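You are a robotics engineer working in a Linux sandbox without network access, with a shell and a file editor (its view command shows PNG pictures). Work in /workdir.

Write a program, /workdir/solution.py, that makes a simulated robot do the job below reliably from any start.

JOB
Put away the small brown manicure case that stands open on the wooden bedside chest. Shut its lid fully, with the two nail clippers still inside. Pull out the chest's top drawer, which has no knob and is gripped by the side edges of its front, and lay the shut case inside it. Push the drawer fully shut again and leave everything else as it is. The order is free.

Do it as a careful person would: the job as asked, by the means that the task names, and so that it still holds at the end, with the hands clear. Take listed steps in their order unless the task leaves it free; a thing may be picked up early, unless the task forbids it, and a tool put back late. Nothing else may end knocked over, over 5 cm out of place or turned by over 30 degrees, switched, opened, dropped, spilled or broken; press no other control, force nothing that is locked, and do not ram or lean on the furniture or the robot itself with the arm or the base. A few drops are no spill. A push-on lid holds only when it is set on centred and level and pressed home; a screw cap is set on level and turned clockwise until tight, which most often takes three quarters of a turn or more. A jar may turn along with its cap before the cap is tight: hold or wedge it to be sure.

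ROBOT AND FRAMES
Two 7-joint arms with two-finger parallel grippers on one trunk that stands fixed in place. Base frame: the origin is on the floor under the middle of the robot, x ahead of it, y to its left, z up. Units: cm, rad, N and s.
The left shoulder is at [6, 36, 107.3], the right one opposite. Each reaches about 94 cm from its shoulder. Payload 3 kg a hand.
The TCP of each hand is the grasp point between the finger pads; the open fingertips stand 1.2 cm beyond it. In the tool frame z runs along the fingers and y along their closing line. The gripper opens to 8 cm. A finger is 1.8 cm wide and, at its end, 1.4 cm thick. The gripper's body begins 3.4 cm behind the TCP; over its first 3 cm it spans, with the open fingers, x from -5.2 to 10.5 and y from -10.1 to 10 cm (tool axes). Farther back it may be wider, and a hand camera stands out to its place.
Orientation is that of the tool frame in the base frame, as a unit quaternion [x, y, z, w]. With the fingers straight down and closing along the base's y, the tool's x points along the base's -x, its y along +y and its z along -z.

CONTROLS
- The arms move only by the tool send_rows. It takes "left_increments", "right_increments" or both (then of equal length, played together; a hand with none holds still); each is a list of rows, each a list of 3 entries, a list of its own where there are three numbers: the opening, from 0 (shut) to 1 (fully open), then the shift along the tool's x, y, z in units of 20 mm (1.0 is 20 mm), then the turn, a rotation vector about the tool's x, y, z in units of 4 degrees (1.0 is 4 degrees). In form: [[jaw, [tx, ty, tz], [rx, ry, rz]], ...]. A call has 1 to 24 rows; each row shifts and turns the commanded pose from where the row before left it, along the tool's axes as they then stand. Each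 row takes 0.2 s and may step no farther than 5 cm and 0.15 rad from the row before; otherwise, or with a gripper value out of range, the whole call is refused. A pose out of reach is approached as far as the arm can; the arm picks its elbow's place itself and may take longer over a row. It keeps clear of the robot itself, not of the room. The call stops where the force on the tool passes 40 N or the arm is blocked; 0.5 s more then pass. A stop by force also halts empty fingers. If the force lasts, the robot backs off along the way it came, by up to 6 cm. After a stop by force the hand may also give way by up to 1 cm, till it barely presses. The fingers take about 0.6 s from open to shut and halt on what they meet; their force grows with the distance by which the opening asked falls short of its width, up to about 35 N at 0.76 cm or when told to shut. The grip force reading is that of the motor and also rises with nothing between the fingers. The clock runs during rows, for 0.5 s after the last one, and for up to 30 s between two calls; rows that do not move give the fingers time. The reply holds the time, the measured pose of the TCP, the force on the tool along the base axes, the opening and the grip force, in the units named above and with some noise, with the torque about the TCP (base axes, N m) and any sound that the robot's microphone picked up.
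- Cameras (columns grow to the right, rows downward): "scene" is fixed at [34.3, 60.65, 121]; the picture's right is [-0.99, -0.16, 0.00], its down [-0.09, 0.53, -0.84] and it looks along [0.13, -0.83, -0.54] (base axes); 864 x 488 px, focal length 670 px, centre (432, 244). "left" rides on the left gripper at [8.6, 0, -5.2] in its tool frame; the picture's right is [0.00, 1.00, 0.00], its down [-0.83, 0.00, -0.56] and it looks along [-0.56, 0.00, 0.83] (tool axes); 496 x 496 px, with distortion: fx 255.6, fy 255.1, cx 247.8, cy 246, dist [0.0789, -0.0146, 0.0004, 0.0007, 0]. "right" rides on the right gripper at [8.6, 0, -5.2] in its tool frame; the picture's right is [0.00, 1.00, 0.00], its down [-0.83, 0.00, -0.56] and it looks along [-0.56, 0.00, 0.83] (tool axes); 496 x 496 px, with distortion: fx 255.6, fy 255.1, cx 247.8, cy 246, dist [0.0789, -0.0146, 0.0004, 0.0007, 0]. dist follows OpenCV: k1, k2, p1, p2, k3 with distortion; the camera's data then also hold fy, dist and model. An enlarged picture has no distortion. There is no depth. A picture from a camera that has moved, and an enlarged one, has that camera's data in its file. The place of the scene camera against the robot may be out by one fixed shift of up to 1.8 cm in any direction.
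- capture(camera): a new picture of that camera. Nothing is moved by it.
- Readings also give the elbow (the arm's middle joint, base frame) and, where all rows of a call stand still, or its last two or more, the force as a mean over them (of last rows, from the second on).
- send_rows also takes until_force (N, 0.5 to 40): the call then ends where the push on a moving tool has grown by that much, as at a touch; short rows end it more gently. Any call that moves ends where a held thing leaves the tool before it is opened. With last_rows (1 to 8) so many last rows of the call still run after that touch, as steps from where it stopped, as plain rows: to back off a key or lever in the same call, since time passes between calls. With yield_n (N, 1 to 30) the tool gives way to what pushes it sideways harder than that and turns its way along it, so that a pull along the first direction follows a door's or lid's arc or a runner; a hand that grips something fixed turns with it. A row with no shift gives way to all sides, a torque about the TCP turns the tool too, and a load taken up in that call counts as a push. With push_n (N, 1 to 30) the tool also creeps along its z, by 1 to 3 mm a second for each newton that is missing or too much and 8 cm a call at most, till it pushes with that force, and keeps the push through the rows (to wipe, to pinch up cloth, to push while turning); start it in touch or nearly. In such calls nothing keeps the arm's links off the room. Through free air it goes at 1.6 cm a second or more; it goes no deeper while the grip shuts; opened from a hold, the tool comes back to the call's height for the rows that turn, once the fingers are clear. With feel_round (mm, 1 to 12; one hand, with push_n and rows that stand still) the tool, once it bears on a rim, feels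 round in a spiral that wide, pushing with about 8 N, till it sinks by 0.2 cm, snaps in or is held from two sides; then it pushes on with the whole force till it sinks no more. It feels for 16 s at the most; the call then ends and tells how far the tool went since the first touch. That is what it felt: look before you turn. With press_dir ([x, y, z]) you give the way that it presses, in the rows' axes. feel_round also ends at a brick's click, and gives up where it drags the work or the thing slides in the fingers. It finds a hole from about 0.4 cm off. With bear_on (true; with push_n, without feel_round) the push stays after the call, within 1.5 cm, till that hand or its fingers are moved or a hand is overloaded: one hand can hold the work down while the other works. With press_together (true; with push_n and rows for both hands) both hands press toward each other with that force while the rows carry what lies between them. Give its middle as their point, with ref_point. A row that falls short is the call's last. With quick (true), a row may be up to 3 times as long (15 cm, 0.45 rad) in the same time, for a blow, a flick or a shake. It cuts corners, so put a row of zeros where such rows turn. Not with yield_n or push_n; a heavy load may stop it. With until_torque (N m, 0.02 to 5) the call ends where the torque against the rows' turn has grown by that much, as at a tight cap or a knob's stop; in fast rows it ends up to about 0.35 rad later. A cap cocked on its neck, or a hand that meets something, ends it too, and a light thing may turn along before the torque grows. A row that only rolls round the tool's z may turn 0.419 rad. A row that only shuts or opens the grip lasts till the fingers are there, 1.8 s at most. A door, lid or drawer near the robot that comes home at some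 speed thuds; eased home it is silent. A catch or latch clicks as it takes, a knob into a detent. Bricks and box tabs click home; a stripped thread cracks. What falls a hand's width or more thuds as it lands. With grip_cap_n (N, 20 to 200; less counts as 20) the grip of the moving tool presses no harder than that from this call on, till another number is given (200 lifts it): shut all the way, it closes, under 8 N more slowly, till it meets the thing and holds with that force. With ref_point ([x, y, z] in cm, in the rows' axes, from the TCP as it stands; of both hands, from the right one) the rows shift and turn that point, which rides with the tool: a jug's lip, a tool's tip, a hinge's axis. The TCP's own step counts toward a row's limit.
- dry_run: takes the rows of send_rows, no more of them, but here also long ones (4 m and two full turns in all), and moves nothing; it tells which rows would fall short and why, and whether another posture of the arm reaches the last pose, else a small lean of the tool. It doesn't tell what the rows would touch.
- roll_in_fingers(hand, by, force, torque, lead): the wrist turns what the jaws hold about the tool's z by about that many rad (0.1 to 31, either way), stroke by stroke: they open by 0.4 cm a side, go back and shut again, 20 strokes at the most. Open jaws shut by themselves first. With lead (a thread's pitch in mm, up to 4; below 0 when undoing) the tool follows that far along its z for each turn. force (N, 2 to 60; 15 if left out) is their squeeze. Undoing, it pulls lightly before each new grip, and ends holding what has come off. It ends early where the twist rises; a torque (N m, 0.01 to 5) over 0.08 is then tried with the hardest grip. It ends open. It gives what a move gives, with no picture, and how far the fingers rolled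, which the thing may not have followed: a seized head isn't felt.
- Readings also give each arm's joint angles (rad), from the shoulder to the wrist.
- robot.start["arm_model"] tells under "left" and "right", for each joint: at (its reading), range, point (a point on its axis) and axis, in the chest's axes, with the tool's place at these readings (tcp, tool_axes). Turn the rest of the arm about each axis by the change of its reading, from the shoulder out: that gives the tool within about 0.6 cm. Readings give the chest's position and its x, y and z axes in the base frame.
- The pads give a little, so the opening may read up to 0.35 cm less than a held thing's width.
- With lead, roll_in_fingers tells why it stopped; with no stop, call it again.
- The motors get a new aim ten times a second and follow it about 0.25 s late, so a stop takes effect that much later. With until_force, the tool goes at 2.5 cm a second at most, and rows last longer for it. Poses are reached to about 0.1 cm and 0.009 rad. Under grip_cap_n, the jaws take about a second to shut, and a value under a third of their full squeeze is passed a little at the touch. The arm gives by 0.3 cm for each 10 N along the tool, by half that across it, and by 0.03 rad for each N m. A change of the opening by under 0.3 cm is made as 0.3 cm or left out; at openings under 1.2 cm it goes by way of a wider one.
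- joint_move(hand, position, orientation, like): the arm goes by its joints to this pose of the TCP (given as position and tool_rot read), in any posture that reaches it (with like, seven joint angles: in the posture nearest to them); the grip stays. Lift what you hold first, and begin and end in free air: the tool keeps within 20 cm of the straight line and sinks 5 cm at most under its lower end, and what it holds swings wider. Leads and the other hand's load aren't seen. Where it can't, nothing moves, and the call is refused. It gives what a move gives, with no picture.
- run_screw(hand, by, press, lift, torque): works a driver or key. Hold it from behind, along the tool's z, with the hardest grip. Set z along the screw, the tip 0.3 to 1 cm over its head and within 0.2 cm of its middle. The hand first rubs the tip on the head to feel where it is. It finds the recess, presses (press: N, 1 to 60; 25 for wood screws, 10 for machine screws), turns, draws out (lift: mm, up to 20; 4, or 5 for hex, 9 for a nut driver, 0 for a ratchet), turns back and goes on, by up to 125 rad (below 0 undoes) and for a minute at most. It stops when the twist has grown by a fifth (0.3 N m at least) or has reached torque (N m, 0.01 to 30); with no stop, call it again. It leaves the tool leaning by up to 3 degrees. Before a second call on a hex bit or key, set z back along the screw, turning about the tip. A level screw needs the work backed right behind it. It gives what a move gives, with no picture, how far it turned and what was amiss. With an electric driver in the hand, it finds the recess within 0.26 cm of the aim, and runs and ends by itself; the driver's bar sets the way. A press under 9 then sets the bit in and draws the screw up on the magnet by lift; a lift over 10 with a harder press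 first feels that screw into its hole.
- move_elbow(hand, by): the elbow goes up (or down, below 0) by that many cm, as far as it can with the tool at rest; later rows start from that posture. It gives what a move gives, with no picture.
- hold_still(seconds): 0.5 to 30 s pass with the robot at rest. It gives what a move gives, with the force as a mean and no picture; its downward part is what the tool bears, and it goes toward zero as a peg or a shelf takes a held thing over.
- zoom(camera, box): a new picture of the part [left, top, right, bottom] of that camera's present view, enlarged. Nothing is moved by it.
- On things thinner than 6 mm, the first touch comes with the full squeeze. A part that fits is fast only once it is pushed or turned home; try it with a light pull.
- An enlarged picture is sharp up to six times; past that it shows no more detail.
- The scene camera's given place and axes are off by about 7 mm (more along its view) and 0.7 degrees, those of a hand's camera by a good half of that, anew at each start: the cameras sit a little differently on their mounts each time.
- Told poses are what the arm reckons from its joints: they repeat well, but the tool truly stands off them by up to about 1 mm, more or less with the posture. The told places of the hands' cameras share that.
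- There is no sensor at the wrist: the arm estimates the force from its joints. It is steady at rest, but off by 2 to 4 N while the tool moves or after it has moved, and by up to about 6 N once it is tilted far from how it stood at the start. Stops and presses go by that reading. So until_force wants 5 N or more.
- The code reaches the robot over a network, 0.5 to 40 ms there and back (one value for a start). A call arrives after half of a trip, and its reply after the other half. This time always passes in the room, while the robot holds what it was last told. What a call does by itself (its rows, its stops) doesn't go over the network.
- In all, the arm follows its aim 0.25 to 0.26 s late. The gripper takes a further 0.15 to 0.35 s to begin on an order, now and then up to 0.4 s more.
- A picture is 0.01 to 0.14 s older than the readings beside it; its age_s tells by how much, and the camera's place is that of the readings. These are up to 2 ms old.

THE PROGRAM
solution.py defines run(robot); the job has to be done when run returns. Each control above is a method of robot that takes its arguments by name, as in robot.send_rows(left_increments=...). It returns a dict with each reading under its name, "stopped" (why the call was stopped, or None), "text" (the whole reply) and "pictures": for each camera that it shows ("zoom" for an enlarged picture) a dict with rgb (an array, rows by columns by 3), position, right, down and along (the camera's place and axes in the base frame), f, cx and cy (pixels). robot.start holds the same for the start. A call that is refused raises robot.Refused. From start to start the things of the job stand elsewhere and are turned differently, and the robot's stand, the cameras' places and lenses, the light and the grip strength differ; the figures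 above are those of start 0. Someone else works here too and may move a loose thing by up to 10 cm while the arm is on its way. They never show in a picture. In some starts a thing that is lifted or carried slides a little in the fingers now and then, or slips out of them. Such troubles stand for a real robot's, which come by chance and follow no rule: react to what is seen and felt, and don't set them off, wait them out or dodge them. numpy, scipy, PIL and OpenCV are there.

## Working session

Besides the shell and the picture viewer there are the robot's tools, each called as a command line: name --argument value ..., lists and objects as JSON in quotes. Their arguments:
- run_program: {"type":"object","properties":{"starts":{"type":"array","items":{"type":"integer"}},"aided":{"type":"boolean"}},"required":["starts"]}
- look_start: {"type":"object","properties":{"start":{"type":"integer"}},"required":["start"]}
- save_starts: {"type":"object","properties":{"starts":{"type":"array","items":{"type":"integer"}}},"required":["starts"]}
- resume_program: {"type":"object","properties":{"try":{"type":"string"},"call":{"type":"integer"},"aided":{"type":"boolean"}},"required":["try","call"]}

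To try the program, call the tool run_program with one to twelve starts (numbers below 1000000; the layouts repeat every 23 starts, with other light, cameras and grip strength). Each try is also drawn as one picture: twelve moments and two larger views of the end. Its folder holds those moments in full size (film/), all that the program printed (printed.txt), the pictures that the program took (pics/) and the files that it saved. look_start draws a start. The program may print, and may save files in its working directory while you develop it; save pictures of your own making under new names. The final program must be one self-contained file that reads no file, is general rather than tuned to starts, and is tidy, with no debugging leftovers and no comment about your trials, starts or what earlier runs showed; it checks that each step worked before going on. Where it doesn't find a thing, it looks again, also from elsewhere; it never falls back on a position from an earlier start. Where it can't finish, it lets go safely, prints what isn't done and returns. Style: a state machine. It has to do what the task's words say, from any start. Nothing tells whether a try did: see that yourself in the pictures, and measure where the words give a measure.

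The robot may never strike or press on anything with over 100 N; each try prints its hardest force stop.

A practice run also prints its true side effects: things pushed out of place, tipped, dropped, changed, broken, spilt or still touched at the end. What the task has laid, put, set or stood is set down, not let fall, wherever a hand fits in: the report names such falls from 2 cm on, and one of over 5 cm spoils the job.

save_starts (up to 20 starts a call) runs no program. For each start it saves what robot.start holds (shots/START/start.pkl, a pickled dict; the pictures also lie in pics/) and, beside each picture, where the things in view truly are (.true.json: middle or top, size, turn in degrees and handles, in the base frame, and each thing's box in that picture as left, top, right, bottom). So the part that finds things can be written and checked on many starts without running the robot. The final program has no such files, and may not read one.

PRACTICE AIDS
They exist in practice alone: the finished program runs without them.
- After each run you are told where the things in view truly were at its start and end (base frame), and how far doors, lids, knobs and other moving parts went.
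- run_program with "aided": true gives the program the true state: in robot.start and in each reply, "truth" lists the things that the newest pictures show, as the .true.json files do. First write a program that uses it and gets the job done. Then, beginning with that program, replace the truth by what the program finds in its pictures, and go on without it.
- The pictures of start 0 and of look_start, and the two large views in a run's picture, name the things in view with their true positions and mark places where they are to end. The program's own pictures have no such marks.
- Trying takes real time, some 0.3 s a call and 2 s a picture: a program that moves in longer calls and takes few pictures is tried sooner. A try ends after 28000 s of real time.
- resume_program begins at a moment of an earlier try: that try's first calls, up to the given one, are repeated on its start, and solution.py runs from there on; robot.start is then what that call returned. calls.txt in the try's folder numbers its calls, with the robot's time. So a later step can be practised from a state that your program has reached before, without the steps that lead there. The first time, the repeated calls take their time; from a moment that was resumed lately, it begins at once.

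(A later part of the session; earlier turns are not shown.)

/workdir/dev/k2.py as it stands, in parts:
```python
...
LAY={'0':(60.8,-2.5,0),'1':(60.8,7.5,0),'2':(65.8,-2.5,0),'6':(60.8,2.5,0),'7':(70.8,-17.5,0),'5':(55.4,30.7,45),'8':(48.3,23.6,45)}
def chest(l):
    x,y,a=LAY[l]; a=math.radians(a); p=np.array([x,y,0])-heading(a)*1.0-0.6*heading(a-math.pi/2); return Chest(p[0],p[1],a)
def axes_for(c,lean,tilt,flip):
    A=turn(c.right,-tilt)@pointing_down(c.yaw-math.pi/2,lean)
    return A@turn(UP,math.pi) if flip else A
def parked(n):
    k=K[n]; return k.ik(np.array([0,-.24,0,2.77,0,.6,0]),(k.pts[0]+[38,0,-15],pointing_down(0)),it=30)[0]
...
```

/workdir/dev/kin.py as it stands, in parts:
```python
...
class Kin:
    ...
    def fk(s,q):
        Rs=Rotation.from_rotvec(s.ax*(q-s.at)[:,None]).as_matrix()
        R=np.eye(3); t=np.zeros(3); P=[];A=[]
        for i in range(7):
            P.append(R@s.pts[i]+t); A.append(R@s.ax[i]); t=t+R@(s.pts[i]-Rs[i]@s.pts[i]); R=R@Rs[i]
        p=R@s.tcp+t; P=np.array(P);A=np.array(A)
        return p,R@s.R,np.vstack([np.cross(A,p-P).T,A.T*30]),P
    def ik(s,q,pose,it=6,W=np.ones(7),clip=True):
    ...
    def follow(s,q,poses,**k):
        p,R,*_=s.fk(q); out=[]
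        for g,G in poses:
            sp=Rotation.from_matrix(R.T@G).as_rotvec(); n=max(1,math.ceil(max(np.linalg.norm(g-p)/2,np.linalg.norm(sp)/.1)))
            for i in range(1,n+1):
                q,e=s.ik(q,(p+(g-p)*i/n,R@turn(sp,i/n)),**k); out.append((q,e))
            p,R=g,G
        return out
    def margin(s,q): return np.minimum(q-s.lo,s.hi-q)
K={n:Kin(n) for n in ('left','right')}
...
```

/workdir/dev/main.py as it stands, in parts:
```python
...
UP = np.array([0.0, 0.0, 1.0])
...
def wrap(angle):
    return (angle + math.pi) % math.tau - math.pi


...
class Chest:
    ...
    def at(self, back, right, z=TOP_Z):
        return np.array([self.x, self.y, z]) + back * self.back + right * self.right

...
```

```bash
cd /workdir/dev; cat > k3.py <<'E'
from k2 import *
def seeds(k,n,pose):
    d=pose[0]-k.pts[0]; b=math.atan2(d[1],d[0])*k.ax[0][2]; out=[]
    for q3 in (-0.9,-0.45,0,0.45,0.9):
        for q5,q6 in ((0,0.5),(1.8,0.7),(-1.8,0.7)):
            for q7 in (-0.8,):
                q,e=k.ik(np.array([b-0.9*q3,1.0,q3,1.8,q5,q6,q7]),pose,it=40,clip=False)
                q[6]=wrap(q[6]+0.785)-0.785
                if e<0.02 and k.margin(q).min()>0 and all(abs(q-o).max()>0.15 for o in out): out.append(q)
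    return out
def evalp(a):
    l,n,flip,l0,l1,tilt,z=a; c=chest(l); k=K[n]
    A0=axes_for(c,math.radians(l0),math.radians(tilt),flip); A1=axes_for(c,math.radians(l1),math.radians(tilt),flip)
    e=c.at(1,0,z); b=e-4*c.right; ov=b*[1,1,0]+UP*70
    poses=[(b,A0),(e,A0),(e-5*c.back,A0),(e-12*c.back,A1),(e-26*c.back,A1),(e-26*c.back-4*c.right,A1),(ov-26*c.back,A1)]
    res=[(a,-9,0,0,0,None,None,None)]
    for q in seeds(k,n,(ov,A0)):
        o=k.follow(q,poses,clip=False); Q=np.array([x[0] for x in o]); err=max(x[1] for x in o)
        M=k.margin(Q); F=[k.fk(q) for q in Q]; sv=min(np.linalg.svd(f[2])[1][-1] for f in F)
        el=np.array([f[3][3] for f in F])
        res.append((a,(M.min() if err<0.1 else -9),M.min(0).argmin()+1,sv,abs(np.diff(Q,axis=0)).max(),Q[0],Q[-10],np.round(el[el[:,2].argmin()])))
    return max(res,key=lambda r:min(r[1],r[3]/20))
if __name__=='__main__':
  with Pool() as P:
    for l in ('0','2','7','5','8'):
        C=[(l,n,f,l0,l1,t,55.3) for n in ('left','right') for f in (0,1) for l0 in (25,30,40,50) for l1 in {l0} for t in (0,8) if (n=='left' and l!='7' or LAY[l][2]==0 and n=='right')]
        r=P.map(evalp,C); print('==',l)
        for l0 in (25,30,40,50):
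          for t in (0,8):
            for x in sorted([x for x in r if x[0][3]==l0 and x[0][5]==t],key=lambda r:-min(r[1],r[3]/20))[:1]: print(x[0][1:6],'m %.2f j%d sv %.1f dq %.2f'%x[1:5],*x[5:])
E
time OMP_NUM_THREADS=1 python k3.py
```

```text
== 0
('left', 1, 25, 25, 0) m 0.36 j2 sv 6.5 dq 0.08 [ 0.84  0.99 -0.33  1.72  1.36  0.62  1.04] [ 0.97  1.08 -0.05  1.96  2.29  0.39  0.25] [ 30.  14. 106.]
('left', 1, 25, 25, 8) m 0.32 j2 sv 7.6 dq 0.07 [ 0.85  1.02 -0.4   1.65  1.28  0.81  1.19] [ 0.95  1.07 -0.05  1.97  2.    0.45  0.56] [ 30.  14. 105.]
('left', 1, 30, 30, 0) m 0.37 j2 sv 7.6 dq 0.08 [ 0.77  0.97 -0.28  1.72  1.44  0.64  0.94] [ 0.89  1.07 -0.02  1.99  2.34  0.47  0.14] [ 31.  15. 106.]
('left', 1, 30, 30, 8) m 0.33 j2 sv 8.2 dq 0.07 [ 0.79  1.01 -0.35  1.66  1.34  0.82  1.1 ] [ 0.88  1.07 -0.02  1.99  2.07  0.51  0.43] [ 31.  15. 105.]
('left', 0, 40, 40, 0) m 0.37 j2 sv 9.3 dq 0.06 [ 0.62  0.96 -0.16  1.72  1.55  0.71 -2.39] [ 0.7   1.08  0.08  2.03  2.34  0.63 -3.18] [ 33.  18. 106.]
('left', 1, 40, 40, 8) m 0.35 j2 sv 8.8 dq 0.07 [ 0.56  0.98 -0.12  1.68  1.37  0.78  0.95] [0.58 1.1  0.17 2.   2.1  0.56 0.16] [ 34.  19. 105.]
('left', 1, 50, 50, 0) m 0.35 j2 sv 10.4 dq 0.07 [ 0.51  0.98 -0.09  1.72  1.64  0.83  0.6 ] [ 0.55  1.12  0.14  2.05  2.27  0.79 -0.13] [ 34.  20. 105.]
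('left', 1, 50, 50, 8) m 0.33 j2 sv 10.2 dq 0.07 [ 0.46  1.   -0.06  1.68  1.49  0.88  0.79] [0.47 1.14 0.19 2.02 2.09 0.73 0.06] [ 35.  21. 105.]
== 2
('left', 1, 25, 25, 0) m 0.24 j2 sv 6.0 dq 0.09 [ 0.78  1.08 -0.35  1.54  1.26  0.69  1.14] [ 0.85  1.11 -0.    1.87  2.1   0.33  0.35] [ 31.  16. 102.]
('left', 0, 25, 25, 8) m 0.23 j2 sv 6.5 dq 0.11 [ 0.33  1.06  0.15  1.51  0.58  0.61 -1.63] [ 0.14  1.29  0.6   2.01  0.76 -0.16 -1.98] [ 35.  22. 102.]
('left', 0, 30, 30, 0) m 0.26 j2 sv 5.9 dq 0.10 [ 0.63  1.05 -0.19  1.55  1.24  0.64 -2.08] [ 0.65  1.12  0.14  1.87  2.15  0.32 -3.01] [ 33.  18. 103.]
('left', 1, 30, 30, 8) m 0.23 j2 sv 4.9 dq 0.11 [ 0.52  1.06 -0.09  1.48  1.01  0.74  1.26] [0.4  1.17 0.36 1.86 1.73 0.19 0.41] [ 34.  20. 101.]
('left', 1, 40, 40, 0) m 0.26 j2 sv 5.6 dq 0.11 [0.36 1.05 0.1  1.56 1.2  0.59 0.92] [ 0.25  1.21  0.42  1.86  2.15  0.31 -0.21] [ 35.  22. 102.]
('left', 1, 40, 40, 8) m 0.22 j2 sv 6.6 dq 0.10 [0.39 1.07 0.02 1.49 1.13 0.75 1.09] [0.29 1.2  0.39 1.88 1.84 0.34 0.2 ] [ 35.  22. 101.]
('left', 1, 50, 50, 0) m 0.23 j2 sv 8.5 dq 0.09 [ 0.46  1.07 -0.09  1.54  1.53  0.85  0.72] [ 0.46  1.15  0.17  1.94  2.13  0.72 -0.04] [ 35.  21. 101.]
('left', 1, 50, 50, 8) m 0.19 j2 sv 7.5 dq 0.10 [0.27 1.1  0.12 1.49 1.23 0.8  0.94] [0.17 1.24 0.42 1.9  1.84 0.49 0.09] [ 36.  24. 100.]
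== 7
('right', 1, 25, 25, 0) m 0.14 j2 sv 4.0 dq 0.13 [ 0.42  1.16  0.01  1.25 -0.49  0.98 -0.82] [ 0.68  1.07 -0.12  2.01 -0.68  0.41 -0.29] [ 35. -23.  99.]
('right', 0, 25, 25, 8) m -9.00 j0 sv 0.0 dq 0.00 None None None
('right', 1, 30, 30, 0) m 0.01 j2 sv 1.1 dq 0.22 [ 0.46  1.2  -0.02  1.18 -0.52  1.07 -0.8 ] [ 0.69  1.09 -0.1   1.96 -0.7   0.53 -0.26] [ 33. -23.  94.]
('right', 0, 30, 30, 8) m -9.00 j0 sv 0.0 dq 0.00 None None None
('right', 0, 40, 40, 0) m -9.00 j0 sv 0.0 dq 0.00 None None None
('right', 0, 40, 40, 8) m -9.00 j0 sv 0.0 dq 0.00 None None None
('right', 0, 50, 50, 0) m -9.00 j0 sv 0.0 dq 0.00 None None None
('right', 0, 50, 50, 8) m -9.00 j0 sv 0.0 dq 0.00 None None None
== 5
('left', 0, 25, 25, 0) m 0.00 j5 sv 5.5 dq 0.06 [-0.97  1.05  0.61  2.18 -2.12  0.1   0.68] [-1.    1.69  0.64  2.31 -2.83  0.78  1.1 ] [28. 58. 96.]
('left', 0, 25, 25, 8) m 0.15 j5 sv 10.7 dq 0.07 [ 0.94  1.   -0.83  2.31  1.98  1.   -2.18] [ 1.22  1.11 -0.37  2.3   2.69  0.77 -2.36] [ 32.  16. 109.]
('left', 0, 30, 30, 0) m -0.11 j5 sv 11.5 dq 0.07 [ 1.01  1.03 -0.84  2.36  2.22  0.99 -2.35] [ 1.3   1.13 -0.38  2.31  2.95  0.78 -2.54] [ 30.  14. 108.]
('left', 0, 30, 30, 8) m 0.08 j5 sv 10.7 dq 0.07 [ 0.61  0.8  -0.56  2.3   1.95  0.81 -2.37] [ 0.88  1.04 -0.18  2.3   2.77  0.77 -2.72] [ 35.  22. 112.]
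('left', 0, 40, 40, 0) m -0.13 j5 sv 11.4 dq 0.07 [ 0.21  0.71 -0.23  2.33  2.19  0.73 -2.85] [ 0.49  1.05  0.05  2.36  2.98  0.95 -3.28] [ 37.  30. 114.]
('left', 1, 40, 40, 8) m 0.06 j5 sv 9.6 dq 0.07 [-0.18  0.71  0.11  2.28  1.94  0.58  0.4 ] [ 0.13  1.1   0.23  2.32  2.77  0.83 -0.23] [ 38.  39. 114.]
('left', 1, 50, 50, 0) m 0.02 j5 sv 9.0 dq 0.06 [-0.7   0.84  0.52  2.28  2.12  0.5  -0.16] [-0.38  1.32  0.42  2.34  2.69  0.96 -0.8 ] [ 38.  44. 108.]
('left', 1, 50, 50, 8) m 0.13 j5 sv 8.7 dq 0.06 [-0.7   0.84  0.51  2.27  1.92  0.5   0.13] [-0.4   1.31  0.43  2.31  2.59  0.86 -0.62] [ 38.  44. 108.]
== 8
('left', 0, 25, 25, 0) m -0.04 j5 sv 9.3 dq 0.06 [-0.88  0.99  0.67  2.33 -2.57  0.24  1.28] [-0.63  1.65  0.65  2.35 -2.87  0.94  1.49] [35. 49. 98.]
('left', 1, 25, 25, 8) m -0.05 j5 sv 9.3 dq 0.06 [-0.74  0.97  0.56  2.21 -2.69  0.   -1.61] [-0.55  1.56  0.63  2.29 -2.88  0.71 -1.49] [ 36.  47. 101.]
('left', 0, 30, 30, 0) m -0.20 j5 sv 10.4 dq 0.06 [-1.02  1.1   0.73  2.34 -2.69  0.27  1.26] [-0.78  1.75  0.62  2.36 -3.04  0.95  1.41] [31. 52. 94.]
('left', 0, 30, 30, 8) m -0.17 j5 sv 11.3 dq 0.07 [ 1.2   0.95 -0.82  2.52  2.27  1.04 -2.25] [ 1.46  1.09 -0.31  2.31  3.01  0.77 -2.38] [ 26.  10. 110.]
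('left', 1, 40, 40, 0) m -0.42 j5 sv 10.2 dq 0.05 [-0.81  0.93  0.68  2.36  2.76  0.32 -0.84] [-0.32  1.45  0.55  2.37  3.05  1.   -1.06] [ 38.  41. 104.]
('left', 1, 40, 40, 8) m -0.26 j5 sv 12.2 dq 0.07 [ 0.39  0.66 -0.24  2.49  2.28  0.81  0.37] [0.68 1.06 0.12 2.37 3.08 0.98 0.02] [ 36.  25. 115.]
('left', 1, 50, 50, 0) m -0.09 j5 sv 9.6 dq 0.05 [-0.99  1.05  0.74  2.4   2.53  0.41 -0.81] [-0.56  1.62  0.52  2.36  2.75  1.05 -1.18] [35. 48. 98.]
('left', 1, 50, 50, 8) m -0.06 j5 sv 8.3 dq 0.05 [-0.99  1.05  0.76  2.38  2.35  0.33 -0.52] [-0.52  1.57  0.52  2.34  2.7   0.95 -0.98] [ 36.  47. 100.]
real	0m7.952s
user	0m15.107s
sys	0m0.047s
```

```bash
cd /workdir/dev; cat > k4.py <<'E'
from k3 import *
def evalp(a):
    l,n,flip,l0,l1,tilt,z=a; c=chest(l); k=K[n]
    A0=axes_for(c,math.radians(l0),math.radians(tilt),flip); A1=axes_for(c,math.radians(l1),0,flip)
    e=c.at(1,0,z); b=e-4*c.right; ov=b*[1,1,0]+UP*70; e2=c.at(1,1,56.1)
    poses=[(b,A0),(e,A0),(e-4.5*c.back,A0),(e2-4.5*c.back,A1),(e2-24*c.back,A1),(e2-24*c.back+14*UP,A1)]
    res=[(a,-9,0,0,0,None,None,None)]
    nat=k.follow(parked(n),[(ov+3*UP,A0),(ov,A0)],clip=False)[-1][0]
    for i,q in enumerate([nat]+seeds(k,n,(ov,A0))):
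        o=k.follow(q,poses,clip=False); Q=np.array([x[0] for x in o]); err=max(x[1] for x in o)
        M=k.margin(Q); F=[k.fk(q) for q in Q]; sv=min(np.linalg.svd(f[2])[1][-1] for f in F)
        res.append((a,(M.min() if err<0.1 else -9),M.min(0).argmin()+1,sv,abs(np.diff(Q,axis=0)).max(),Q[0],Q[-8],'nat' if i==0 else ''))
    return max(res,key=lambda r:min(r[1],r[3]/20)),res[1]
if __name__=='__main__':
  with Pool() as P:
    for l in ('0','7','5','8'):
        C=[(l,n,f,l0,0,t,55.3) for n in ('left','right') for f in (0,1) for l0 in (25,30,40,50) for t in (-8,0,8) if (n=='left' and l!='7' or l=='7' and n=='right')]
        r=P.map(evalp,C); print('==',l)
        for l0 in (25,30,40,50):
          for t in (-8,0,8):
            rr=[x for x in r if x[0][0][3]==l0 and x[0][0][5]==t]; key=lambda r:min(r[1],r[3]/20)
            x=max([x[0] for x in rr],key=key); y=max([x[1] for x in rr],key=key)
            if x[1]>-1: print(x[0][1:6],'m %.2f j%d sv %.1f dq %.2f'%x[1:5],*x[5:],'| nat %.2f j%d sv %.1f'%y[1:4])
E
time OMP_NUM_THREADS=1 python k4.py
```

```text
== 0
('left', 0, 25, 0, -8) m 0.34 j2 sv 8.8 dq 0.16 [ 0.17  1.    0.41  1.86  0.53  0.04 -1.77] [ 1.06  1.09 -0.05  2.    0.67  0.07 -1.2 ]  | nat 0.32 j2 sv 10.2
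('left', 0, 25, 0, 0) m 0.38 j2 sv 8.0 dq 0.15 [ 0.39  0.95  0.16  1.77  0.85  0.34 -1.89] [ 1.12  1.1  -0.09  1.97  0.83  0.11 -1.32]  | nat 0.33 j2 sv 9.9
('left', 0, 25, 0, 8) m 0.36 j2 sv 9.0 dq 0.11 [ 0.31  0.97  0.21  1.72  0.63  0.48 -1.68] [ 1.05  1.09 -0.04  2.    0.62  0.06 -1.16]  | nat 0.33 j2 sv 9.9
('left', 1, 30, 0, -8) m 0.34 j7 sv 7.0 dq 0.23 [ 0.72  0.95 -0.18  1.75  1.57  0.48  0.72] [ 1.36  1.15 -0.29  1.92  1.24  0.28  1.58]  | nat 0.28 j2 sv 9.3
('left', 0, 30, 0, 0) m 0.37 j2 sv 7.5 dq 0.16 [ 0.34  0.95  0.21  1.76  0.99  0.36 -2.05] [ 1.15  1.1  -0.11  1.96  0.9   0.13 -1.37]  | nat 0.32 j2 sv 9.3
('left', 0, 30, 0, 8) m 0.36 j2 sv 8.2 dq 0.12 [ 0.34  0.97  0.16  1.71  0.87  0.53 -1.87] [ 1.11  1.1  -0.08  1.98  0.81  0.1  -1.3 ]  | nat 0.32 j2 sv 9.4
('left', 1, 40, 0, -8) m 0.34 j7 sv 7.4 dq 0.21 [ 0.58  0.95 -0.09  1.75  1.69  0.59  0.52] [ 1.35  1.15 -0.28  1.92  1.23  0.27  1.59]  | nat 0.25 j2 sv 5.0
('left', 0, 40, 0, 0) m 0.35 j2 sv 7.4 dq 0.19 [ 0.25  0.98  0.26  1.74  1.23  0.45 -2.33] [ 1.2   1.11 -0.15  1.95  0.99  0.16 -1.43]  | nat 0.31 j2 sv 7.5
('left', 0, 40, 0, 8) m 0.34 j2 sv 7.4 dq 0.12 [ 0.59  0.98 -0.17  1.68  1.4   0.81 -2.2 ] [ 1.36  1.15 -0.28  1.92  1.24  0.27 -1.56]  | nat 0.31 j2 sv 8.3
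('left', 1, 50, 0, -8) m 0.33 j7 sv 7.4 dq 0.21 [ 0.46  0.96 -0.02  1.75  1.74  0.73  0.38] [ 1.34  1.14 -0.27  1.92  1.22  0.26  1.59]  | nat 0.34 j2 sv 6.5
('left', 1, 50, 0, 0) m 0.34 j2 sv 7.5 dq 0.17 [ 0.51  0.98 -0.09  1.72  1.64  0.83  0.6 ] [ 1.37  1.15 -0.3   1.91  1.26  0.29  1.57]  | nat 0.32 j2 sv 7.4
('left', 1, 50, 0, 8) m 0.33 j2 sv 7.4 dq 0.14 [ 0.46  1.   -0.06  1.68  1.49  0.88  0.79] [ 1.34  1.14 -0.27  1.92  1.21  0.26  1.59]  | nat 0.30 j2 sv 7.5
== 7
('right', 1, 25, 0, -8) m 0.24 j2 sv 6.6 dq 0.10 [ 0.44  1.1  -0.02  1.38 -0.61  0.83 -0.65] [ 0.35  1.06 -0.05  2.14 -0.67 -0.08 -0.58]  | nat 0.23 j2 sv 6.4
('right', 1, 25, 0, 0) m 0.14 j2 sv 4.0 dq 0.12 [ 0.42  1.16  0.01  1.25 -0.49  0.98 -0.82] [ 0.37  1.06 -0.05  2.16 -0.55 -0.09 -0.68]  | nat 0.13 j2 sv 4.0
('right', 1, 30, 0, -8) m 0.18 j2 sv 5.4 dq 0.10 [ 0.48  1.14 -0.05  1.32 -0.62  0.92 -0.63] [ 0.35  1.06 -0.05  2.14 -0.67 -0.08 -0.57]  | nat 0.18 j2 sv 5.4
('right', 1, 30, 0, 0) m 0.01 j2 sv 1.1 dq 0.22 [ 0.46  1.2  -0.02  1.18 -0.52  1.07 -0.8 ] [ 0.37  1.06 -0.05  2.15 -0.58 -0.08 -0.65]  | nat -0.00 j2 sv 1.0
== 5
('left', 0, 25, 0, -8) m 0.29 j5 sv 6.9 dq 0.21 [ 1.12  1.07 -0.86  2.36  2.31  0.84 -2.36] [ 1.29  1.14 -0.39  2.12  1.81  0.36 -1.49]  | nat 0.10 j6 sv 6.7
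('left', 0, 25, 0, 0) m 0.38 j2 sv 7.3 dq 0.17 [ 1.03  1.02 -0.84  2.34  2.13  0.91 -2.27] [ 1.34  1.16 -0.42  2.12  1.83  0.4  -1.48]  | nat 0.06 j6 sv 5.1
('left', 0, 25, 0, 8) m 0.40 j2 sv 7.6 dq 0.15 [ 0.94  1.   -0.83  2.31  1.98  1.   -2.18] [ 1.36  1.17 -0.45  2.12  1.84  0.43 -1.46]  | nat 0.02 j7 sv 0.8
('left', 0, 30, 0, -8) m 0.20 j5 sv 6.8 dq 0.20 [ 1.11  1.07 -0.86  2.38  2.39  0.94 -2.44] [ 1.28  1.14 -0.38  2.12  1.81  0.35 -1.5 ]  | nat 0.11 j6 sv 6.8
('left', 0, 30, 0, 0) m 0.38 j5 sv 7.3 dq 0.17 [ 1.01  1.03 -0.84  2.36  2.22  0.99 -2.35] [ 1.33  1.16 -0.42  2.12  1.82  0.39 -1.48]  | nat 0.03 j6 sv 4.5
('left', 0, 30, 0, 8) m 0.40 j2 sv 7.6 dq 0.15 [ 0.92  1.   -0.83  2.33  2.06  1.07 -2.26] [ 1.36  1.17 -0.44  2.12  1.83  0.42 -1.47]  | nat 0.29 j6 sv 0.8
('left', 0, 40, 0, -8) m 0.16 j5 sv 3.1 dq 0.29 [ 0.75  0.86 -0.65  2.39  2.43  0.95 -2.8 ] [ 0.88  1.07 -0.05  2.08  1.71  0.04 -1.64]  | nat 0.11 j6 sv 6.8
('left', 0, 40, 0, 0) m 0.24 j5 sv 7.1 dq 0.19 [ 0.96  1.04 -0.84  2.4   2.36  1.18 -2.48] [ 1.31  1.15 -0.4   2.12  1.82  0.38 -1.48]  | nat 0.03 j6 sv 4.7
('left', 0, 40, 0, 8) m 0.39 j5 sv 7.5 dq 0.15 [ 0.87  1.02 -0.82  2.36  2.21  1.23 -2.39] [ 1.35  1.17 -0.44  2.12  1.83  0.41 -1.47]  | nat 0.28 j6 sv 0.6
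('left', 0, 50, 0, -8) m 0.13 j5 sv 3.1 dq 0.31 [ 0.68  0.89 -0.64  2.43  2.48  1.19 -2.88] [ 0.88  1.07 -0.05  2.08  1.71  0.04 -1.64]  | nat 0.10 j6 sv 6.6
('left', 0, 50, 0, 0) m 0.28 j5 sv 3.8 dq 0.27 [ 0.59  0.87 -0.6   2.39  2.33  1.19 -2.77] [ 0.96  1.07 -0.12  2.09  1.73  0.1  -1.61]  | nat 0.03 j6 sv 4.7
('left', 0, 50, 0, 8) m 0.28 j5 sv 7.4 dq 0.17 [ 0.82  1.06 -0.81  2.39  2.33  1.42 -2.48] [ 1.35  1.17 -0.43  2.12  1.83  0.41 -1.47]  | nat 0.07 j6 sv 0.9
== 8
('left', 0, 25, 0, -8) m 0.11 j5 sv 5.3 dq 0.24 [ 1.44  1.04 -0.84  2.51  2.49  0.8  -2.29] [ 1.38  1.1  -0.25  2.11  1.8   0.23 -1.32]  | nat -0.25 j5 sv 9.0
('left', 0, 25, 0, 0) m 0.27 j5 sv 5.9 dq 0.20 [ 1.32  0.98 -0.83  2.51  2.33  0.88 -2.24] [ 1.45  1.11 -0.31  2.12  1.81  0.28 -1.3 ]  | nat 0.16 j5 sv 7.0
('left', 0, 25, 0, 8) m 0.42 j5 sv 6.3 dq 0.18 [ 1.22  0.94 -0.82  2.49  2.17  0.96 -2.17] [ 1.49  1.13 -0.34  2.12  1.82  0.32 -1.28]  | nat 0.23 j6 sv 6.0
('left', 0, 30, 0, -8) m 0.01 j5 sv 1.8 dq 0.51 [ 1.13  0.83 -0.67  2.51  2.59  0.74 -2.65] [ 0.9   1.1   0.15  2.    1.9  -0.14 -1.73]  | nat -0.04 j5 sv 7.8
('left', 0, 30, 0, 0) m 0.19 j5 sv 4.4 dq 0.25 [ 0.56  0.65 -0.29  2.45  2.41  0.57 -2.81] [ 0.85  1.13  0.16  1.9   2.28 -0.19 -2.16]  | nat 0.17 j5 sv 6.9
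('left', 0, 30, 0, 8) m 0.32 j5 sv 6.1 dq 0.18 [ 1.2   0.95 -0.82  2.52  2.27  1.04 -2.25] [ 1.47  1.12 -0.32  2.12  1.82  0.3  -1.29]  | nat 0.22 j6 sv 5.0
('left', 0, 40, 0, -8) m -0.03 j5 sv 7.7 dq 0.16 [ 0.51  0.66 -0.27  2.53  2.66  0.8  -3.15] [ 0.85  1.14  0.08  1.81  2.76 -0.2  -2.67] nat | nat -0.03 j5 sv 7.7
('left', 1, 40, 0, 0) m 0.16 j5 sv 6.3 dq 0.20 [ 0.4   0.65 -0.21  2.5   2.47  0.77  0.16] [ 0.85  1.14  0.12  1.84  2.56 -0.2   0.68]  | nat 0.16 j5 sv 6.3
('left', 0, 40, 0, 8) m 0.21 j6 sv 4.7 dq 0.21 [ 0.31  0.65 -0.17  2.48  2.28  0.77 -2.81] [ 0.85  1.13  0.15  1.89  2.33 -0.19 -2.21] nat | nat 0.21 j6 sv 4.7
('left', 0, 50, 0, -8) m 0.00 j5 sv 6.9 dq 0.19 [ 0.54  0.71 -0.34  2.58  2.63  1.09 -3.15] [ 0.85  1.14  0.1   1.83  2.65 -0.2  -2.55]  | nat -0.01 j5 sv 6.7
('left', 1, 50, 0, 0) m 0.16 j5 sv 7.0 dq 0.18 [ 0.3   0.68 -0.19  2.55  2.46  1.01  0.06] [ 0.85  1.14  0.1   1.83  2.67 -0.2   0.57]  | nat 0.15 j5 sv 5.8
('left', 1, 50, 0, 8) m 0.21 j6 sv 5.1 dq 0.23 [ 0.29  0.69 -0.22  2.53  2.32  1.02  0.24] [ 0.85  1.13  0.15  1.88  2.37 -0.19  0.89]  | nat 0.20 j6 sv 4.2
real	0m8.577s
user	0m16.515s
sys	0m0.058s
```

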